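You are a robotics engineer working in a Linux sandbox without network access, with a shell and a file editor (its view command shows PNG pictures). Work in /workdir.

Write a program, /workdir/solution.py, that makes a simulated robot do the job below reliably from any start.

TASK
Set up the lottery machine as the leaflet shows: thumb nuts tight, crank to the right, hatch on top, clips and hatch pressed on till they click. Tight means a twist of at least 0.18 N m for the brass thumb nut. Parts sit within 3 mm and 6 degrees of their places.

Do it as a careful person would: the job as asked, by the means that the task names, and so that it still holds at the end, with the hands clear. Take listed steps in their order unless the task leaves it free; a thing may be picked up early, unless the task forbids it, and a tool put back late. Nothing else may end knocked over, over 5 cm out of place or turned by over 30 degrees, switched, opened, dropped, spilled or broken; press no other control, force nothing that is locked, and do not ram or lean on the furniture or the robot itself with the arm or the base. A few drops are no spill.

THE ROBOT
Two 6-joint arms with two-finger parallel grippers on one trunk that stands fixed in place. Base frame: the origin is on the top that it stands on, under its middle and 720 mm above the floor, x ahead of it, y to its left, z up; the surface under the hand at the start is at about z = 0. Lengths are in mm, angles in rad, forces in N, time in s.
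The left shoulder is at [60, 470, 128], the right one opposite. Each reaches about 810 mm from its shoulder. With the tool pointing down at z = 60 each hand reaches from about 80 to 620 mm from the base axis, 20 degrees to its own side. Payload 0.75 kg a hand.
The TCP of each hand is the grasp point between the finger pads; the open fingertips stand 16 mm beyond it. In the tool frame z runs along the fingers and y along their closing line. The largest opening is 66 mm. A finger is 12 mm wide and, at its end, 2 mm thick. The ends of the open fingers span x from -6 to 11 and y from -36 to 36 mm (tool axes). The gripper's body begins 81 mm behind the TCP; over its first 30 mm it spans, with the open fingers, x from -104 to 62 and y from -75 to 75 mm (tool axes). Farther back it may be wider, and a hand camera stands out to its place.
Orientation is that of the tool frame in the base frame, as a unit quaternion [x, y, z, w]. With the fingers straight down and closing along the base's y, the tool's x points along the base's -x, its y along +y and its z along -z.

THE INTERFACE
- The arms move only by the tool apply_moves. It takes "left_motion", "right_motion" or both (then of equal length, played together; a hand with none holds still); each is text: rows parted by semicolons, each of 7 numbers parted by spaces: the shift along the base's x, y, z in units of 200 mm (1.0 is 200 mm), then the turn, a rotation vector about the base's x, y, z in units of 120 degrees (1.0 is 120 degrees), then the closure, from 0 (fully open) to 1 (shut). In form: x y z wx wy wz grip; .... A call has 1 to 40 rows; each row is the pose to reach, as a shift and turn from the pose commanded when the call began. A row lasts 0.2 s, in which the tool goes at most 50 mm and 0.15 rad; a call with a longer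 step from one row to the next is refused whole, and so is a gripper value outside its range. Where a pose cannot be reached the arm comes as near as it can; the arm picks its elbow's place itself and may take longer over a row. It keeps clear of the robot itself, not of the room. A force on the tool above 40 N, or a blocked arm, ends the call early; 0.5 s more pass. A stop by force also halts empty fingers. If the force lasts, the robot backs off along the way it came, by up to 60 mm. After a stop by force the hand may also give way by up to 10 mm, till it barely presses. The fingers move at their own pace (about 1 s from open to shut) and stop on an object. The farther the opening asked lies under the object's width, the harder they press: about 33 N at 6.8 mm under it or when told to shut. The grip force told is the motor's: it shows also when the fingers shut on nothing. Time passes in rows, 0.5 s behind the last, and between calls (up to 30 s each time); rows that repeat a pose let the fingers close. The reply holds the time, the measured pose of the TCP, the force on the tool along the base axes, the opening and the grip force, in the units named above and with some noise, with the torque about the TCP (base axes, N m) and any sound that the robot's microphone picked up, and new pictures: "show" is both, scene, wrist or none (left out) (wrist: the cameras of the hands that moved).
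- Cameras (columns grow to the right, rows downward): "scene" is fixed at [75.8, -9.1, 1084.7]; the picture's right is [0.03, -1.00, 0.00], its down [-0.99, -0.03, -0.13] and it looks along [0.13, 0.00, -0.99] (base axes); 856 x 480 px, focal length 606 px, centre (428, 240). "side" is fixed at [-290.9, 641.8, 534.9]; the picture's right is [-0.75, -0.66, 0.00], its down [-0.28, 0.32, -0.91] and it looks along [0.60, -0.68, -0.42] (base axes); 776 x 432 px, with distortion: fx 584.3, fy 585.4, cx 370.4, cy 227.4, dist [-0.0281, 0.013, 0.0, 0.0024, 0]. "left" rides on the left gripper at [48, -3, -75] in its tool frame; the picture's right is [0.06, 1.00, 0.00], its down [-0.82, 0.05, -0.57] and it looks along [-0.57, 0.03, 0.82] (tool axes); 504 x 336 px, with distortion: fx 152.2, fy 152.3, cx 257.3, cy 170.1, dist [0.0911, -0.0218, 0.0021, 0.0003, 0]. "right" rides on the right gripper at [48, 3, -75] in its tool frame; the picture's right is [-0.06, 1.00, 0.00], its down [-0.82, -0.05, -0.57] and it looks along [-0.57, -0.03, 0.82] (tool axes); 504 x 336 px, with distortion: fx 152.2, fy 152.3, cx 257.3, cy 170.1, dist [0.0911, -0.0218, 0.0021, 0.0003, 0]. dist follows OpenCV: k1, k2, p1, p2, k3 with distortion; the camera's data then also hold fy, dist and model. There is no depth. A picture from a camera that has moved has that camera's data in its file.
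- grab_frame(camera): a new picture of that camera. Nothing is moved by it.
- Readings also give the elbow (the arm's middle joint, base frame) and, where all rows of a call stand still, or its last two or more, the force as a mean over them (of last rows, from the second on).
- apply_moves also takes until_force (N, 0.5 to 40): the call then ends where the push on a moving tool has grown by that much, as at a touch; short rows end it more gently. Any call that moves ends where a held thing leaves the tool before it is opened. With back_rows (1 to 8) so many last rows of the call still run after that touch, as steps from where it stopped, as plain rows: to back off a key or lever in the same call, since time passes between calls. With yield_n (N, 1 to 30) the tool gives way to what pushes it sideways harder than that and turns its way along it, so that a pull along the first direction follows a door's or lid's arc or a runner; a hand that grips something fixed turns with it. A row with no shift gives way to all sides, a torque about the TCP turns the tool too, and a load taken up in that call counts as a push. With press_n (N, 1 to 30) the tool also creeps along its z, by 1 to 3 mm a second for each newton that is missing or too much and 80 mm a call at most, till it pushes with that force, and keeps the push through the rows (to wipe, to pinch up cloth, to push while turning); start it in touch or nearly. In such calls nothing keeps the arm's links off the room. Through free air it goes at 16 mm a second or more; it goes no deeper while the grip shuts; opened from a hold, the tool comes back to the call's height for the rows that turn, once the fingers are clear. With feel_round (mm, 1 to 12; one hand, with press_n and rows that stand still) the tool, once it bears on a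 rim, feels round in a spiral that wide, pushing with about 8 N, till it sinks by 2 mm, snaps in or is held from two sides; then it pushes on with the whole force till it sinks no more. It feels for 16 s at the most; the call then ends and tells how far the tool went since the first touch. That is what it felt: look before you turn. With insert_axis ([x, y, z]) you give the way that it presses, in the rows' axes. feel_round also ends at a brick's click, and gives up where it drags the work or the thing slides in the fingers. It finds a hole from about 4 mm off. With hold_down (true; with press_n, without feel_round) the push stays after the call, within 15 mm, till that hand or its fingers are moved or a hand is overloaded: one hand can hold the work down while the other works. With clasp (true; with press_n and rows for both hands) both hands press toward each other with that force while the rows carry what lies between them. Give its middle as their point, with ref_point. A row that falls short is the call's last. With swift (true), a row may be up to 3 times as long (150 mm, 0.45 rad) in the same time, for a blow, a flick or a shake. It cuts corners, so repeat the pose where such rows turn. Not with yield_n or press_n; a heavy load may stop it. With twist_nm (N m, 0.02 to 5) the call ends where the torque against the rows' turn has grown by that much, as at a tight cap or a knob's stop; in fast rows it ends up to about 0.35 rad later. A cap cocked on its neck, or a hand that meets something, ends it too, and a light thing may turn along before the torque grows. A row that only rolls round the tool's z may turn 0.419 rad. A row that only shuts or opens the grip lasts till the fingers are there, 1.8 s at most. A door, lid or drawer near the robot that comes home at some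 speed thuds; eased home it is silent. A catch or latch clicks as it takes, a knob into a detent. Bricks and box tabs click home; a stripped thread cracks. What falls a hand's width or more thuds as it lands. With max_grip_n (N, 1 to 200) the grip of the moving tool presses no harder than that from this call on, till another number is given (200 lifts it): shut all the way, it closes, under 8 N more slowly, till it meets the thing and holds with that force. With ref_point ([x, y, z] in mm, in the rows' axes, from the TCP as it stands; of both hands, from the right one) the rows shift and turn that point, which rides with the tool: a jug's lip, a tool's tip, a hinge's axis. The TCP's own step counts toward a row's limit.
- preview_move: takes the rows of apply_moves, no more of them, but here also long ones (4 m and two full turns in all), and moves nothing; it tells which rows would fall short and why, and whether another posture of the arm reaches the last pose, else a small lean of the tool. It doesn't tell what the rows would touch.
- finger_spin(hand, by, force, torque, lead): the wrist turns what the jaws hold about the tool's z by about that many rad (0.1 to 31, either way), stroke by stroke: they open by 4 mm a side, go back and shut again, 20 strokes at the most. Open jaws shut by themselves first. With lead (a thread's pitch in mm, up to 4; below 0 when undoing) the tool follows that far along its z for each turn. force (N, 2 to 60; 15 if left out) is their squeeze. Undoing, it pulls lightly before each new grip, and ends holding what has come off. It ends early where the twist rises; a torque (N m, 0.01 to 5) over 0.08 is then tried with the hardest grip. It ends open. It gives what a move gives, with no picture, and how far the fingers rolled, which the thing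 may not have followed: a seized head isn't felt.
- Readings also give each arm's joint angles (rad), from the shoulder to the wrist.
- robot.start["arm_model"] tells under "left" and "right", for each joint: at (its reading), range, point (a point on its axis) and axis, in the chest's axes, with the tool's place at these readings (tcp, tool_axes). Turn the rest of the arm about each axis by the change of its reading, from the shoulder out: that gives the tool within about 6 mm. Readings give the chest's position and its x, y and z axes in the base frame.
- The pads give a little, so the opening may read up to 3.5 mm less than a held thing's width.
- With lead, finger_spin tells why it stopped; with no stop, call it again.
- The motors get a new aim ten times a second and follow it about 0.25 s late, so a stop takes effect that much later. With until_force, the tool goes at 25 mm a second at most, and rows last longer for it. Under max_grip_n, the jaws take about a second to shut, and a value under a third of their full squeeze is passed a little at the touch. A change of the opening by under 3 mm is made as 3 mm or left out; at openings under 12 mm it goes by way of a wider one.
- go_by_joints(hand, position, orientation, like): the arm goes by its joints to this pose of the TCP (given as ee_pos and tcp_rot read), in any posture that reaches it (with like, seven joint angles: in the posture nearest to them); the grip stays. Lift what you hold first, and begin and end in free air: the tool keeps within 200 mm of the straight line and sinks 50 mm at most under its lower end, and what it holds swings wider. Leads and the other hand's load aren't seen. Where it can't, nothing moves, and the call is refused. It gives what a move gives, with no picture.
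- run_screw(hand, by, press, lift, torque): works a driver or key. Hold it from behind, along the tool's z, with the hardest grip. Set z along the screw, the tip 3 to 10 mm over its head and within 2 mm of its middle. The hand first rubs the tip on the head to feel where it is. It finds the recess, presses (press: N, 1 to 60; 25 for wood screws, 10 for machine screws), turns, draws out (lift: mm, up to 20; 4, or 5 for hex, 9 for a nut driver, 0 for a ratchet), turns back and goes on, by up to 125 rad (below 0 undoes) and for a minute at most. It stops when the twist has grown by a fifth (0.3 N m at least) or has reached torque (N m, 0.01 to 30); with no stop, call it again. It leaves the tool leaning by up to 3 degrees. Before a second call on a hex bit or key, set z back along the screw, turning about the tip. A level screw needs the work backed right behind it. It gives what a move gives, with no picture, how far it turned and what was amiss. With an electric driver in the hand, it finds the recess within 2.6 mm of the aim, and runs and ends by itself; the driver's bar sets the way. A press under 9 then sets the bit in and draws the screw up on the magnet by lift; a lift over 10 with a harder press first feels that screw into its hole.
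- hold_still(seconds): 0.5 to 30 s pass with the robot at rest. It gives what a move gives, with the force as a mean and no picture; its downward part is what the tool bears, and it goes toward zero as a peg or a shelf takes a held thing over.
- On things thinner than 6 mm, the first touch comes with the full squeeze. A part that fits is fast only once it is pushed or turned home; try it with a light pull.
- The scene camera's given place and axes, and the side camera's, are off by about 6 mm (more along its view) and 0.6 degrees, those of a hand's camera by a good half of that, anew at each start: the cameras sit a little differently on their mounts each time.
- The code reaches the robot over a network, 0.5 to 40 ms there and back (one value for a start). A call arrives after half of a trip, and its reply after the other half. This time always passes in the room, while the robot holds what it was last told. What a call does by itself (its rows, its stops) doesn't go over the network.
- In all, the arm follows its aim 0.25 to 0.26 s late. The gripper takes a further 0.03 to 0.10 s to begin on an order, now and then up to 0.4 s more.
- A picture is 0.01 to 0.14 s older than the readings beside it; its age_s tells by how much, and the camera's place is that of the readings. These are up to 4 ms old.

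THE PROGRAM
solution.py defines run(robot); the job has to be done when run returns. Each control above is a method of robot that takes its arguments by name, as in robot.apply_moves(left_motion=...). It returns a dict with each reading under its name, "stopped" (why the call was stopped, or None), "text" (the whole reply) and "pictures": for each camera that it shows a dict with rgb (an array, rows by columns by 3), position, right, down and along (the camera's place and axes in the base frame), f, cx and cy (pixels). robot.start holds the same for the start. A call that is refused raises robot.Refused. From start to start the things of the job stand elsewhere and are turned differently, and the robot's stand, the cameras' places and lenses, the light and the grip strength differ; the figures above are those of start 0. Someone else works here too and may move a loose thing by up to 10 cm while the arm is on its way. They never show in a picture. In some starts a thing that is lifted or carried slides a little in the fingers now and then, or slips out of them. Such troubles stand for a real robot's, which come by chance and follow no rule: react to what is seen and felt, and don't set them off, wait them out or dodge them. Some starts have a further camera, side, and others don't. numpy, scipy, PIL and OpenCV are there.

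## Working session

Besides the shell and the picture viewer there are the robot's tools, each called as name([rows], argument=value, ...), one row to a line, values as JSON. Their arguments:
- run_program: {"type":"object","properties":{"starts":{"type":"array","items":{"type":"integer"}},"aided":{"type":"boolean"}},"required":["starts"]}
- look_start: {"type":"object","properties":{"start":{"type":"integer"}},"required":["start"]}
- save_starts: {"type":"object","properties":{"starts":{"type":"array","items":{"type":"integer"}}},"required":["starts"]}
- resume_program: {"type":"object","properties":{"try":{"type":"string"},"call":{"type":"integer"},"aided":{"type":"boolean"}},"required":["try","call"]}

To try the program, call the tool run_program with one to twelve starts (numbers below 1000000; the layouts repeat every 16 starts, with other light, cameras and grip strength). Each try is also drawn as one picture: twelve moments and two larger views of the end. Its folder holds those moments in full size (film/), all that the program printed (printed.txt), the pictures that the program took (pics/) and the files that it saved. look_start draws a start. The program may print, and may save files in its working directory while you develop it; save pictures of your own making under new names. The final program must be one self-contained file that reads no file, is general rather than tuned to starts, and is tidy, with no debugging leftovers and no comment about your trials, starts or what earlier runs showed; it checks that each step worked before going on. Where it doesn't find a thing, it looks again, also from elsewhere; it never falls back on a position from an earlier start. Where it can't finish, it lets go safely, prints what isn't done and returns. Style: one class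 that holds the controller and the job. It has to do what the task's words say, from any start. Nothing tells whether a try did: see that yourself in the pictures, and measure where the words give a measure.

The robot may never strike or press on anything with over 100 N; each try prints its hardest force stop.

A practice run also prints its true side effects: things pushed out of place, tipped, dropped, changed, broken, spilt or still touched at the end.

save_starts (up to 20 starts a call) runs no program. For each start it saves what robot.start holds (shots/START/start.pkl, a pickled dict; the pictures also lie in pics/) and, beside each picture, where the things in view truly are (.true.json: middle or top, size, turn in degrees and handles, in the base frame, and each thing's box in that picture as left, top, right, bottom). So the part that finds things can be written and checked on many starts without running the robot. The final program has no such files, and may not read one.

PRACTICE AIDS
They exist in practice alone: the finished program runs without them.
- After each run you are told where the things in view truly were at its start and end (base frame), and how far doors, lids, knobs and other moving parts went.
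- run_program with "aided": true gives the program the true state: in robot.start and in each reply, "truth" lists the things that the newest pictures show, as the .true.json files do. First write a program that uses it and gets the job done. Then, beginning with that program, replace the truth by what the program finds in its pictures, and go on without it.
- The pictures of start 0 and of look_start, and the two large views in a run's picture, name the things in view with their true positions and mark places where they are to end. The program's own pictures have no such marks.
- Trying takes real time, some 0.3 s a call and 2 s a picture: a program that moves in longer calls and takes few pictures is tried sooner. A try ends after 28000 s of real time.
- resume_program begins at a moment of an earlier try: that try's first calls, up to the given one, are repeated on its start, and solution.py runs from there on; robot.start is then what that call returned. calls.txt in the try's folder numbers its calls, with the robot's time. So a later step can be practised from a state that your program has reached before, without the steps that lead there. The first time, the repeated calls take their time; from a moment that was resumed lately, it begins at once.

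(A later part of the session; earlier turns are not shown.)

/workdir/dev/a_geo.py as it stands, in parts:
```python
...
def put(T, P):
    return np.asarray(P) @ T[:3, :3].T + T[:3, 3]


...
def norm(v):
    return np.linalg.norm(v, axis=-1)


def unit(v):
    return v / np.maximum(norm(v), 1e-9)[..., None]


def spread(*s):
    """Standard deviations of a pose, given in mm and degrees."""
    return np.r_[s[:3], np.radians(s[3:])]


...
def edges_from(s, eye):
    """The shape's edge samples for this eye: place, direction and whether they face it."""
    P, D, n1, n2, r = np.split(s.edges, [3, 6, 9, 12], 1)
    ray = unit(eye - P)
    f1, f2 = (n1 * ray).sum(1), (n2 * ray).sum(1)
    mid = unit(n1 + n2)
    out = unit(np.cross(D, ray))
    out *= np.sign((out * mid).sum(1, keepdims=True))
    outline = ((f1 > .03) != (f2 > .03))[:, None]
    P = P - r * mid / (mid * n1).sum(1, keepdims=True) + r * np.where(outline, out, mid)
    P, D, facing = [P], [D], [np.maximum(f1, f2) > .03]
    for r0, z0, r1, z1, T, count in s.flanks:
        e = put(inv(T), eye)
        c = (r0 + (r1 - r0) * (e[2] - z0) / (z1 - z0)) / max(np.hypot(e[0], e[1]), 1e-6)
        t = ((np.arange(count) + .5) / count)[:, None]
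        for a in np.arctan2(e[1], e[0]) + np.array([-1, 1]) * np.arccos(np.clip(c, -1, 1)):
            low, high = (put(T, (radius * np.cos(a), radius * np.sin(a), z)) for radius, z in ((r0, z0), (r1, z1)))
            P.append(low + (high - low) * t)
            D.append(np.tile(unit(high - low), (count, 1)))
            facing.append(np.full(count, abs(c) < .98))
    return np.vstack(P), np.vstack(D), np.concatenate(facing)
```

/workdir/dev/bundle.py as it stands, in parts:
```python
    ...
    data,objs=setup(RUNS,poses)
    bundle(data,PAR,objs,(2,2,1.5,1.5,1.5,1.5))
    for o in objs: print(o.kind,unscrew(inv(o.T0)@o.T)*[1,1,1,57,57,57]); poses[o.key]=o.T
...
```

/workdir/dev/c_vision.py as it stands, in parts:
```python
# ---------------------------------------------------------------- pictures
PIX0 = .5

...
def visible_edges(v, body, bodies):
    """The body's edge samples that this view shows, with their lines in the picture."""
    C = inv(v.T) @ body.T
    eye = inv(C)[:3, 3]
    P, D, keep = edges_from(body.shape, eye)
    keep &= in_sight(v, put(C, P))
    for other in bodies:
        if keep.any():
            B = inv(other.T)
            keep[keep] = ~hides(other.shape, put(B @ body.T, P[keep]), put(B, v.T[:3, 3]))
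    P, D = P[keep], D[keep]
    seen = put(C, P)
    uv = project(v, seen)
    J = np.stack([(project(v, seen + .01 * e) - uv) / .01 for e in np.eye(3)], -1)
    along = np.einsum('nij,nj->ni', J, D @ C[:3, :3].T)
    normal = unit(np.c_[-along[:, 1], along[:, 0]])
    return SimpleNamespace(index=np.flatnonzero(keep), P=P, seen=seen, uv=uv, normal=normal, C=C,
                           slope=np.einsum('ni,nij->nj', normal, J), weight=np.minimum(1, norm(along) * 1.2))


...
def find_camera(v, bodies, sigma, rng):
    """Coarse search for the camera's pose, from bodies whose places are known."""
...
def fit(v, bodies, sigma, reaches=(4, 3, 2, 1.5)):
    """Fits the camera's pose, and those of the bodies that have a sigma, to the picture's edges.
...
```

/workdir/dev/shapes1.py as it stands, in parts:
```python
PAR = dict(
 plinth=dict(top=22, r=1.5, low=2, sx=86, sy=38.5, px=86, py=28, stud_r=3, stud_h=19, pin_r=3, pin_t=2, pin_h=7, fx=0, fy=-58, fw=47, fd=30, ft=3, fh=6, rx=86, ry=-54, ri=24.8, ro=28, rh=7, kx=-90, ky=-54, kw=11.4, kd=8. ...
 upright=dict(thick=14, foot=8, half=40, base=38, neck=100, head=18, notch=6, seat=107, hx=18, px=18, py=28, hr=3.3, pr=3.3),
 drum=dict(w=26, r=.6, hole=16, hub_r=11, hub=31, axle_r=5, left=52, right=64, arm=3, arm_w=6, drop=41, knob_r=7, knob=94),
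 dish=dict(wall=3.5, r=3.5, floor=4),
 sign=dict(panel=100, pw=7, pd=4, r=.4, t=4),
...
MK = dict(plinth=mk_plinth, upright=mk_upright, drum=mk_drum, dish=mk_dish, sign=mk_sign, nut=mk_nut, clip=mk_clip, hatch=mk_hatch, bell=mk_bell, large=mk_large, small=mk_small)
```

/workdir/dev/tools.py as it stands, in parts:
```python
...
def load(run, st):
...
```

View /workdir/tmp/m.png

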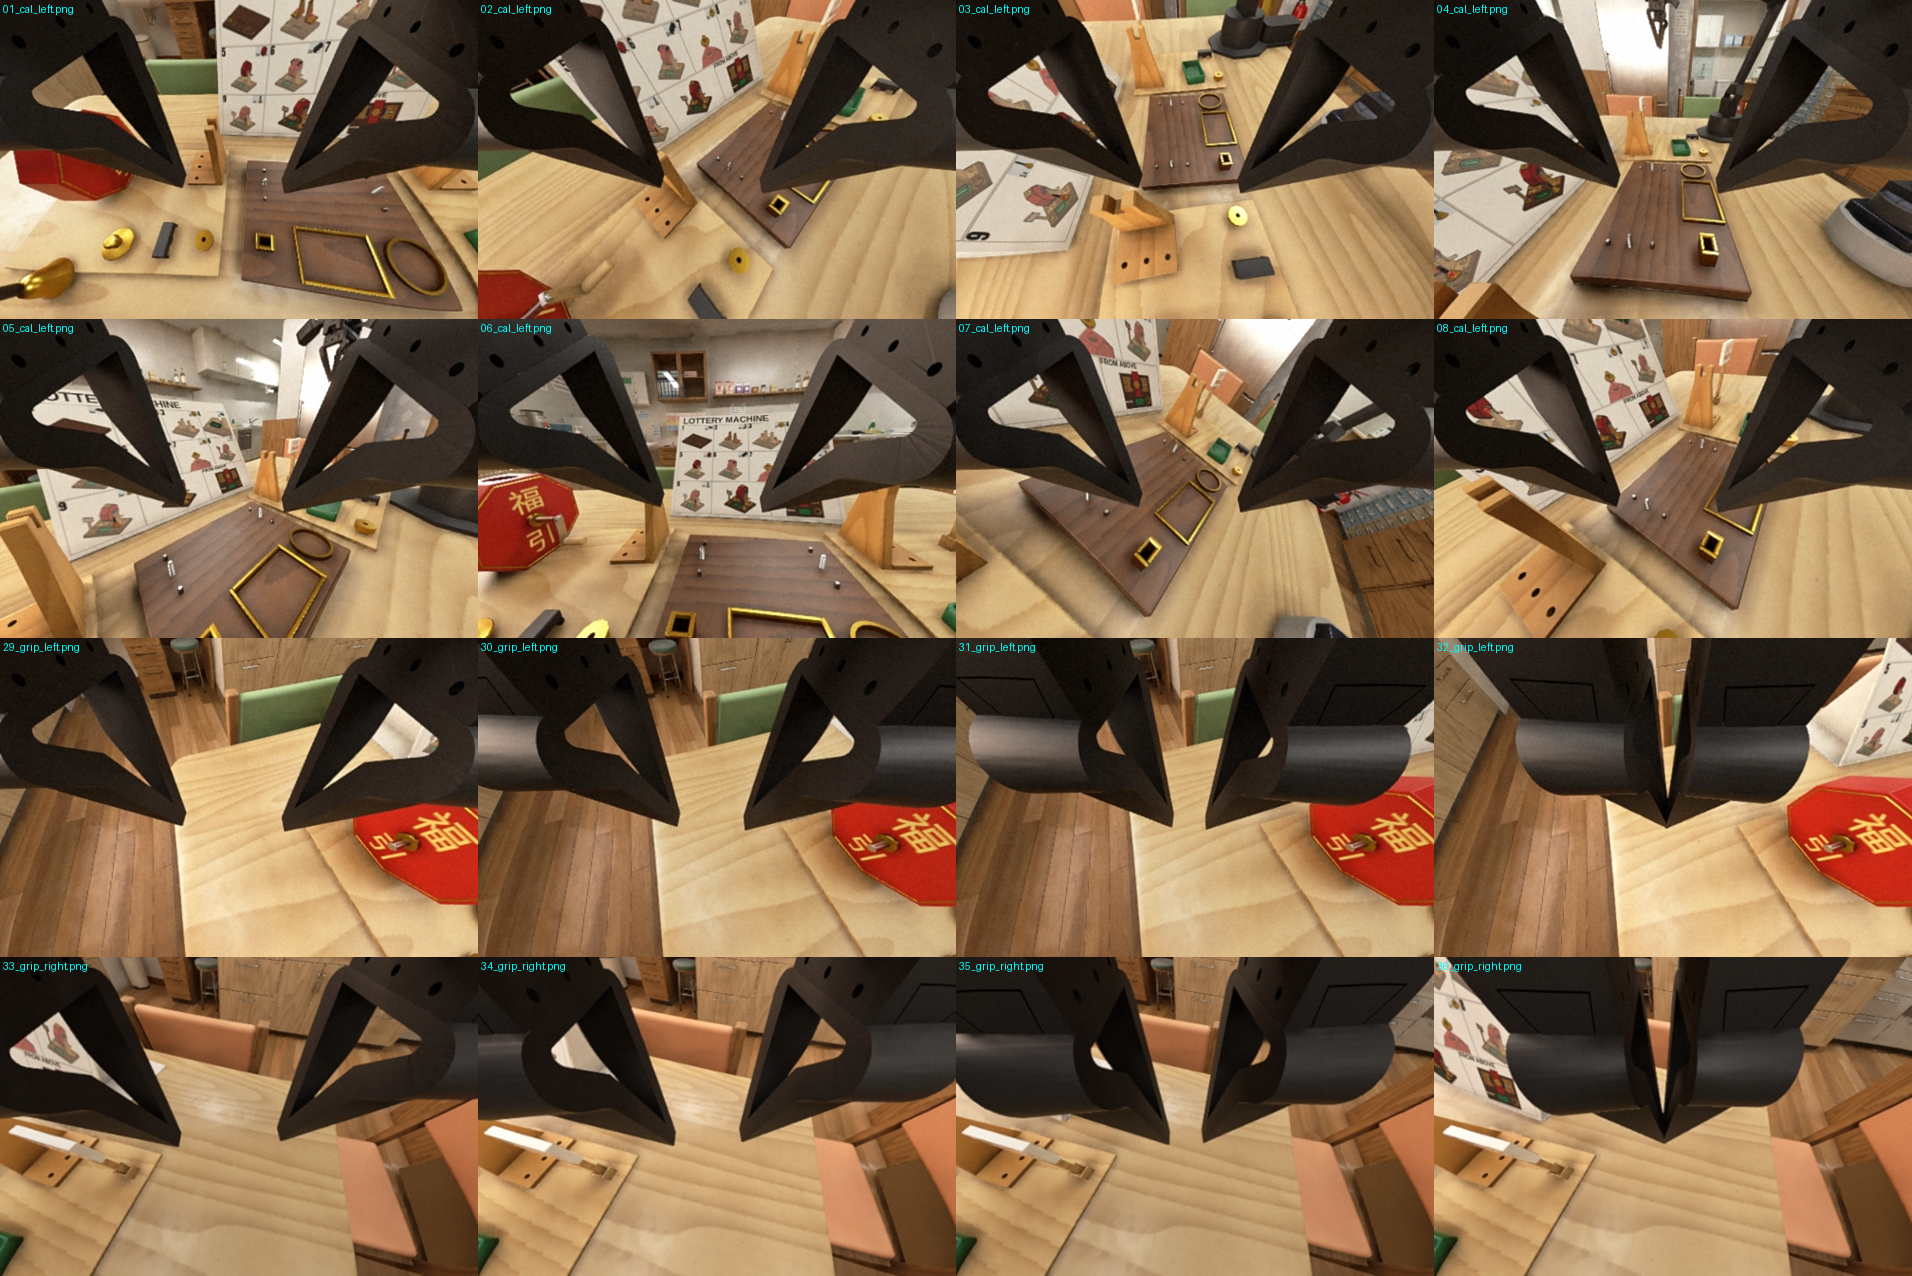

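```bash
cd /workdir/dev; python3 - <<'EOF'
s=open('a_geo.py').read()
s=s.replace('''    """The shape's edge samples for this eye: place, direction and whether they face it."""
    P, D, n1, n2, r = np.split(s.edges, [3, 6, 9, 12], 1)
    ray = unit(eye - P)''','''    """The shape's edge samples for this eye: place, direction, whether they face it, and place before rounding."""
    sharp, D, n1, n2, r = np.split(s.edges, [3, 6, 9, 12], 1)
    ray = unit(eye - sharp)''').replace("P = P - r * mid /","P = sharp - r * mid /").replace('''    return np.vstack(P), np.vstack(D), np.concatenate(facing)''','''    return np.vstack(P), np.vstack(D), np.concatenate(facing), np.vstack([sharp] + P[1:])''')
open('a_geo.py','w').write(s)
s=open('c_vision.py').read()
s=s.replace("P, D, keep = edges_from(body.shape, eye)","P, D, keep, sharp = edges_from(body.shape, eye)").replace("put(B @ body.T, P[keep])","put(B @ body.T, sharp[keep])").replace("PIX0 = .5","PIX0 = .45")
open('c_vision.py','w').write(s)
s=open('shapes1.py').read()
s=s.replace("r=1.5, low=2, sx=86, sy=38.5, px=86, py=28, stud_r=3, stud_h=19, pin_r=3, pin_t=2, pin_h=7, fx=0, fy=-58, fw=47, fd=30, ft=3, fh=6, rx=86, ry=-54, ri=24.8, ro=28, rh=7,","r=1.5, low=1.5, sx=86, sy=40, px=86, py=28, stud_r=2.8, stud_h=19.7, pin_r=3.2, pin_t=1.9, pin_h=7, fx=0, fy=-58, fw=47.7, fd=30.7, ft=4, fh=6.5, rx=86, ry=-54, ri=24.7, ro=28.1, rh=6.6,")
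open('shapes1.py','w').write(s)
EOF
cat > t3.py <<'EOF'
for f in ('a_geo','shapes1','c_vision','tools'): exec(open(f'/workdir/dev/{f}.py').read())
S={k:MK[k](**PAR[k]) for k in MK}
rng=np.random.default_rng(0)
res=pickle.load(open('/workdir/tmp/camposes.pkl','rb'))
for st in range(6):
  data=load('008_start%d'%st,st); sc=[]
  for v in data:
    bodies=[SimpleNamespace(shape=S[k],T=T,sigma=None) for k,T,t in v.tp if not t['tilt'] and norm(T[:3,3]-v.given[:3,3])<450]
    best=None; v.prior=v.given
    for k in range(2):
        v.T=v.given.copy()
        find_camera(v,bodies,spread(6,6,6,3,3,3),rng)
        fit(v,bodies,spread(10,10,10,4,4,4))
        if best is None or v.score>best[0]: best=(v.score,v.T.copy())
    v.T=best[1]; res[v.run,v.n]=v.T; v.nearness=None; sc.append(best[0])
  print(st,np.array(sc),flush=True)
pickle.dump(res,open('/workdir/tmp/camposes.pkl','wb'))
EOF
export OMP_NUM_THREADS=1; python3 t3.py; sed -i "s/^RUNS=.*/RUNS=[('004_start7',7),('005_start12',12)]+[('008_start%d'%s,s) for s in range(6)]/; s/(2,2,1.5,1.5,1.5,1.5)/(2,1.5,1.5,1.5)/" bundle.py; python3 bundle.py | head -15; python3 reg.py | grep -v "sag" | awk 'NR%7==1||NR%7==2||NR%7==3'
```

```text
0 [0.6  0.64 0.64 0.72 0.63 0.65 0.62 0.66 0.65 0.68 0.59 0.7  0.64 0.62 0.65 0.66 0.66 0.66 0.66 0.66 0.66 0.68 0.67 0.68 0.67 0.67 0.66 0.68]
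1 [0.56 0.63 0.6  0.68 0.58 0.61 0.61 0.61 0.5  0.46 0.45 0.6  0.48 0.52 0.52 0.51 0.52 0.5  0.49 0.51 0.51 0.52 0.51 0.5  0.5  0.52 0.51 0.52]
2 [0.59 0.61 0.61 0.69 0.6  0.64 0.6  0.62 0.56 0.54 0.49 0.62 0.54 0.58 0.59 0.58 0.58 0.57 0.57 0.57 0.59 0.58 0.57 0.58 0.6  0.59 0.58 0.57]
3 [0.61 0.61 0.67 0.74 0.67 0.65 0.65 0.62 0.62 0.6  0.55 0.68 0.62 0.61 0.65 0.63 0.63 0.62 0.61 0.61 0.63 0.63 0.62 0.63 0.63 0.63 0.62 0.62]
4 [0.67 0.68 0.67 0.71 0.64 0.68 0.69 0.69 0.67 0.68 0.61 0.72 0.64 0.67 0.69 0.66 0.66 0.68 0.66 0.66 0.66 0.66 0.67 0.67 0.67 0.67 0.67 0.68]
5 [0.59 0.63 0.64 0.66 0.6  0.61 0.63 0.64 0.68 0.69 0.65 0.71 0.68 0.63 0.66 0.66 0.67 0.67 0.66 0.67 0.66 0.67 0.67 0.67 0.66 0.66 0.66 0.66]
2 pix [ 0.06 -0.04] upright 0.81 drum 0.76 hatch 0.69 large 0.70 plinth 0.80 nut 0.85 clip 0.74 bell 0.83 sign 0.82 small 0.77 dish 0.64
1.5 pix [0.04 0.  ] upright 0.82 drum 0.77 hatch 0.71 large 0.71 plinth 0.81 nut 0.85 clip 0.76 bell 0.81 sign 0.83 small 0.78 dish 0.66
1.5 pix [0.03 0.01] upright 0.82 drum 0.77 hatch 0.71 large 0.71 plinth 0.81 nut 0.85 clip 0.76 bell 0.80 sign 0.83 small 0.78 dish 0.66
1.5 pix [0.04 0.01] upright 0.82 drum 0.77 hatch 0.71 large 0.71 plinth 0.81 nut 0.85 clip 0.76 bell 0.80 sign 0.83 small 0.78 dish 0.66
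plinth top=22.30, r=2.43, low=1.37, sx=86.15, sy=40.38, px=85.87, py=28.05, stud_r=2.20, stud_h=19.82, pin_r=3.19, pin_t=1.88, pin_h=6.98, fx=-0.01, fy=-57.71, fw=47.63, fd=30.89, ft=3.34, fh=6.46, rx=85.96, ry=-53.91, ri=24.65, ro=28.06, rh=6.93, kx=-89.91, ky=-53.87, kw=11.48, kd=8.50, kt=2.91, kh=23.69
upright thick=13.58, foot=7.57, half=39.95, base=38.12, neck=100.21, head=17.50, notch=6.37, seat=107.02, hx=18.05, px=18.04, py=28.00, hr=3.34, pr=3.31
drum w=25.86, r=0.85, hole=16.11, hub_r=10.95, hub=31.28, axle_r=4.83, left=51.65, right=63.90, arm=3.24, arm_w=5.91, drop=41.61, knob_r=6.83, knob=93.28
dish wall=3.62, r=3.04, floor=4.05
sign panel=100.49, pw=6.66, pd=3.76, r=0.33, t=3.98
nut r=13.22, boss=6.92, boss_h=6.28, hole=2.82, top=17.14
clip w=8.93, l=22.55, z=6.50, r=2.60, lw=8.81, ll=22.34, lt=3.53, tw=6.84, tl=4.79, tz=0.97, top=19.30
hatch plug=13.69, z0=7.46, z1=11.35, z2=12.29, stem=6.85, z3=20.89, knob=8.78, r=2.05, r1=1.14
bell z0=1.70(1.1), r1=17.31(0.4), z1=15.09(1.4), r2=12.57(0.6), z2=34.44(1.4), r3=6.87(0.3), z3=39.39(1.2), h=7.15, z4=78.95(2.2), k=8.77(0.5), z5=87.35(1.3), k2=5.04(0.5)
large r=1.86
small r=1.71
004_start7 left 34
 joints [ 0.77  0.02  0.17 -2.52  1.55 -2.28] base [6.63 1.99 0.63] [-0.14 -0.14 -0.  ] mount [-0.42 -1.29  2.16] [-0.    0.06 -0.03] 
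  rms [0.35 0.38 0.37 0.13 0.1  0.07]
004_start7 right 54
 joints [ 0.01 -0.19  0.1   0.07 -0.    0.12] base [ 0.52 -0.83 -0.49] [-0.11  0.16  0.  ] mount [-0.54 -1.56 -2.78] [0.1  0.03 0.02] 
  rms [0.52 0.46 0.45 0.14 0.1  0.15]
005_start12 left 25
 joints [-1.07  0.02  0.69  3.4   2.55 -0.44] base [11.63 -2.37  0.08] [ 0.33 -0.11 -0.  ] mount [ 3.88 -3.1  -1.93] [-0.18 -0.02 -0.08] 
  rms [0.46 0.42 0.52 0.1  0.16 0.16]
008_start0 left 8
 joints [-0.7  -0.12  0.63  3.25  1.13  0.37] base [ 4.48 -5.06 -0.49] [ 0.3   0.11 -0.  ] mount [-0.55  1.05  1.53] [-0.27  0.21  0.18] 
  rms [0.38 0.32 0.52 0.09 0.11 0.06]
008_start0 right 20
 joints [ 1.32  0.67 -0.27 -3.6  -0.82  2.3 ] base [-2.07  2.08 -1.03] [-0.16 -0.43 -0.  ] mount [-2.22 -0.75  2.01] [ 0.21 -0.26 -0.07] 
  rms [0.12 0.18 0.23 0.05 0.03 0.02]
008_start1 left 8
 joints [-0.32 -0.67  0.43  1.15  0.05  0.43] base [ 0.29 -1.55  0.37] [0.08 0.49 0.  ] mount [-3.73  3.98 -8.24] [ 0.33 -0.08  0.01] 
  rms [0.36 0.27 0.5  0.12 0.1  0.04]
008_start1 right 20
 joints [-0.45  0.45 -0.34  1.43  1.85  0.84] base [ 5.33 -1.42 -0.81] [-0.14 -0.24 -0.  ] mount [-1.96 -5.06  4.87] [-0.27  0.19  0.19] 
  rms [0.32 0.14 0.31 0.04 0.07 0.02]
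008_start2 left 8
 joints [-0.46 -0.42  0.37  1.42 -0.19  0.63] base [ 0.23 -1.93 -0.09] [ 0.19  0.31 -0.  ] mount [-1.47 -1.83  4.5 ] [-0.18 -0.12 -0.04] 
  rms [0.31 0.28 0.4  0.07 0.11 0.05]
008_start2 right 20
 joints [ 0.01 -0.02 -0.21  0.44 -1.35 -1.15] base [-4.97 -0.83  0.95] [ 0.   0.2 -0. ] mount [ 3.    1.08 -4.61] [-0.24  0.17  0.04] 
  rms [0.25 0.21 0.25 0.04 0.07 0.02]
008_start3 left 8
 joints [-1.48  0.85 -0.57  4.7   0.31  0.1 ] base [-0.57 -4.35 -1.31] [ 0.15 -0.33  0.  ] mount [-2.86 -0.47  4.43] [0.06 0.02 0.06] 
  rms [0.59 0.24 0.4  0.06 0.15 0.02]
008_start3 right 20
 joints [-0.65  0.3  -0.15  1.92  1.49 -0.35] base [ 4.87 -0.55 -0.06] [-0.01 -0.15  0.  ] mount [-1.98  2.85 -0.69] [0.07 0.38 0.28] 
  rms [0.26 0.18 0.21 0.04 0.05 0.03]
008_start4 left 8
 joints [ 1.   -1.32  0.39 -2.11  1.77  0.98] base [ 3.02 -0.95 -0.33] [ 0.04  0.94 -0.  ] mount [ 4.47  0.6  -1.12] [-0.02  0.25  0.14] 
  rms [0.28 0.4  0.46 0.14 0.1  0.03]
008_start4 right 20
 joints [ 0.2   0.11  0.23 -0.64 -0.61 -0.54] base [-0.3   1.06 -0.87] [-0.17 -0.12  0.  ] mount [-2.69 -2.09  3.89] [-0.04  0.06  0.07] 
  rms [0.21 0.17 0.16 0.05 0.03 0.02]
008_start5 left 8
 joints [ 0.22  0.12 -0.1  -0.46 -0.06  0.56] base [-1.66 -0.78 -1.15] [ 0.08 -0.07  0.  ] mount [ 1.35  0.14 -0.7 ] [-0.35 -0.11 -0.07] 
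  rms [0.44 0.32 0.53 0.08 0.15 0.07]
008_start5 right 20
 joints [-0.   -0.05 -0.23  0.53 -1.18  2.53] base [-3.77 -1.09  1.23] [ 0.09  0.21 -0.  ] mount [1.45 0.19 8.83] [-0.24 -0.45 -0.24] 
  rms [0.28 0.2  0.24 0.04 0.07 0.03]
```

```bash
cd /workdir; ls; ls dev; wc -l dev/*.py; cat dev/a_geo.py
```

```text
dev
pics
runs
shots
solution.py
start0
tmp
a_geo.py
bundle.py
c_vision.py
crop.py
dump.py
e1.py
e2.py
e3.py
e4.py
e5.py
e6.py
mont.py
old
reg.py
shapes1.py
show.py
t3.py
t4.py
tools.py
xlib.py
  196 dev/a_geo.py
   79 dev/bundle.py
  163 dev/c_vision.py
    6 dev/crop.py
    8 dev/dump.py
   17 dev/e1.py
   28 dev/e2.py
   26 dev/e3.py
   21 dev/e4.py
   30 dev/e5.py
   22 dev/e6.py
   17 dev/mont.py
   43 dev/reg.py
   96 dev/shapes1.py
   19 dev/show.py
   17 dev/t3.py
   11 dev/t4.py
   51 dev/tools.py
   96 dev/xlib.py
  946 total
from types import SimpleNamespace

import cv2
import numpy as np
from scipy.spatial import ConvexHull
from scipy.spatial.transform import Rotation


# ---------------------------------------------------------------- poses (4 x 4, mm, degrees)
def pose(p=(0, 0, 0), R=None):
    T = np.eye(4)
    T[:3, 3] = p
    if R is not None:
        T[:3, :3] = R
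    return T


def shift(x=0., y=0., z=0.):
    return pose((x, y, z))


def turn(axis, degrees):
    c, s = np.cos(np.radians(degrees)), np.sin(np.radians(degrees))
    i, j = dict(x=(1, 2), y=(2, 0), z=(0, 1))[axis]
    T = np.eye(4)
    T[i, i], T[i, j], T[j, i], T[j, j] = c, -s, s, c
    return T


def flat(x, y, z, yaw):
    return shift(x, y, z) @ turn('z', yaw)


def inv(T):
    return pose(-T[:3, :3].T @ T[:3, 3], T[:3, :3].T)


def put(T, P):
    return np.asarray(P) @ T[:3, :3].T + T[:3, 3]


def screw(v):
    """The pose for a shift and a rotation vector (rad)."""
    return pose(v[:3], cv2.Rodrigues(np.array(v[3:], float))[0])


def rotvec(T):
    return Rotation.from_matrix(T[:3, :3]).as_rotvec()


def unscrew(T):
    return np.r_[T[:3, 3], rotvec(T)]


def yaw_of(T):
    return np.degrees(np.arctan2(T[1, 0] - T[0, 1], T[0, 0] + T[1, 1]))


def tilt_of(T):
    return np.degrees(np.arccos(np.clip(T[2, 2], -1, 1)))


def wrap(a, period=360.):
    return (a + period / 2) % period - period / 2


def norm(v):
    return np.linalg.norm(v, axis=-1)


def unit(v):
    return v / np.maximum(norm(v), 1e-9)[..., None]


def spread(*s):
    """Standard deviations of a pose, given in mm and degrees."""
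    return np.r_[s[:3], np.radians(s[3:])]


# ---------------------------------------------------------------- shapes
# A shape is a set of convex solids, which hide and collide, and of edge samples to look for in pictures.
HERE = np.eye(4)
ON_EDGE = pose(R=[[0, 0, 1], [1, 0, 0], [0, 1, 0]])     # outlines in (y, z), depth along x


def rect(x0, x1, y0, y1):
    return [(x0, y0), (x1, y0), (x1, y1), (x0, y1)]


def ngon(r, n, phase=0.):
    a = phase + np.arange(n) * 2 * np.pi / n
    return np.c_[r * np.cos(a), r * np.sin(a)]


def new_shape(step):
    return SimpleNamespace(step=step, edges=[], flanks=[], solids=[])


def add_solid(s, outline, z0, z1, T=HERE):
    s.solids.append(put(T, [(*p, z) for p in outline for z in (z0, z1)]))


def add_edge(s, a, b, n1, n2, r=0., T=HERE, count=None):
    """An edge between faces with the normals n1 and n2, rounded by r."""
    a, b = put(T, a), put(T, b)
    n1, n2 = (T[:3, :3] @ unit(np.asarray(n, float)) for n in (n1, n2))
    count = count or max(1, int(norm(b - a) / s.step + .513))
    for t in (np.arange(count) + .5) / count:
        s.edges.append([*(a + (b - a) * t), *unit(b - a), *n1, *n2, r])


def add_prism(s, outline, z0, z1, r=0., T=HERE, solid=True, ends=(1, 1)):
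    """The outline runs anticlockwise round the matter."""
    P = np.asarray(outline, float)
    Q = np.roll(P, -1, 0)
    N = unit(np.c_[Q[:, 1] - P[:, 1], P[:, 0] - Q[:, 0], np.zeros(len(P))])
    for i in range(len(P)):
        for z, up, wanted in ((z0, -1, ends[0]), (z1, 1, ends[1])):
            if wanted:
                add_edge(s, (*P[i], z), (*Q[i], z), N[i], (0, 0, up), r * (wanted == 1), T)
        if N[i] @ N[i - 1] < .9:
            add_edge(s, (*P[i], z0), (*P[i], z1), N[i], N[i - 1], r, T)
    if solid:
        add_solid(s, P, z0, z1, T)


def add_circle(s, radius, z, n1, n2, r=0., T=HERE):
    """n1 and n2 are the two faces' normals as (outward, upward)."""
    for c, d in ngon(1, max(10, int(2 * np.pi * radius / s.step + .5))):
        p, t = np.array([radius * c, radius * d, z]), np.array([-d, c, 0])
        add_edge(s, p - t, p + t, *[(n[0] * c, n[0] * d, n[1]) for n in (n1, n2)], r, T, 1)


def add_cone(s, r0, z0, r1, z1, r=0., T=HERE, ends=(1, 1)):
    for radius, z, up, wanted in ((r0, z0, -1, ends[0]), (r1, z1, 1, ends[1])):
        if wanted:
            add_circle(s, radius, z, (z1 - z0, r0 - r1), (0, up), r, T)
    s.flanks.append((r0, z0, r1, z1, T, max(1, int((z1 - z0) / s.step + .513))))
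    s.solids.append(put(T, [(*p, z) for radius, z in ((r0, z0), (r1, z1)) for p in ngon(radius, 12)]))


def add_walls(s, w, d, t, z0, z1, r=0., T=HERE):
    """A rectangular fence, w and d its outer half sizes and t its thickness."""
    add_prism(s, rect(-w, w, -d, d), z0, z1, r, T, False, (2, 1))
    add_prism(s, rect(t - w, w - t, t - d, d - t)[::-1], z0, z1, 0, T, False)
    for wall in (rect(-w, w, -d, t - d), rect(-w, w, d - t, d), rect(-w, t - w, -d, d), rect(w - t, w, -d, d)):
        add_solid(s, wall, z0, z1, T)


def finish(s):
    hulls = [ConvexHull(points).equations for points in s.solids]
    hulls = [h[np.unique(h.round(4), axis=0, return_index=True)[1]] for h in hulls]
    s.edges = np.array(s.edges)
    s.points = np.vstack(s.solids)
    s.low, s.high = s.points.min(0), s.points.max(0)
    s.planes = np.vstack(hulls)
    s.starts = np.cumsum([0] + [len(h) for h in hulls[:-1]])
    return s


def hides(s, P, eye, inset=.35):
    """Which of the points lie behind the shape, as seen from the eye (all in the shape's frame)."""
    at_eye = s.planes[:, :3] @ eye + s.planes[:, 3] + inset
    rate = (P - eye) @ s.planes[:, :3].T
    t = -at_eye / np.where(np.abs(rate) < 1e-9, 1e-9, rate)
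    enter = np.maximum.reduceat(np.where(rate <= -1e-9, t, 0), s.starts, 1)
    leave = np.minimum.reduceat(np.where(rate > -1e-9, t, 1), s.starts, 1)
    return (np.maximum(enter, 0) < np.minimum(leave, 1)).any(1)


def gap_to(s, P):
    """Distance of points (in the shape's frame) from the shape; a little short near its corners."""
    return np.maximum.reduceat(P @ s.planes[:, :3].T + s.planes[:, 3], s.starts, 1).min(1)


def edges_from(s, eye):
    """The shape's edge samples for this eye: place, direction, whether they face it, and place before rounding."""
    sharp, D, n1, n2, r = np.split(s.edges, [3, 6, 9, 12], 1)
    ray = unit(eye - sharp)
    f1, f2 = (n1 * ray).sum(1), (n2 * ray).sum(1)
    mid = unit(n1 + n2)
    out = unit(np.cross(D, ray))
    out *= np.sign((out * mid).sum(1, keepdims=True))
    outline = ((f1 > .03) != (f2 > .03))[:, None]
    P = sharp - r * mid / (mid * n1).sum(1, keepdims=True) + r * np.where(outline, out, mid)
    P, D, facing = [P], [D], [np.maximum(f1, f2) > .03]
    for r0, z0, r1, z1, T, count in s.flanks:
        e = put(inv(T), eye)
        c = (r0 + (r1 - r0) * (e[2] - z0) / (z1 - z0)) / max(np.hypot(e[0], e[1]), 1e-6)
        t = ((np.arange(count) + .5) / count)[:, None]
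        for a in np.arctan2(e[1], e[0]) + np.array([-1, 1]) * np.arccos(np.clip(c, -1, 1)):
            low, high = (put(T, (radius * np.cos(a), radius * np.sin(a), z)) for radius, z in ((r0, z0), (r1, z1)))
            P.append(low + (high - low) * t)
            D.append(np.tile(unit(high - low), (count, 1)))
            facing.append(np.full(count, abs(c) < .98))
    return np.vstack(P), np.vstack(D), np.concatenate(facing), np.vstack([sharp] + P[1:])
```

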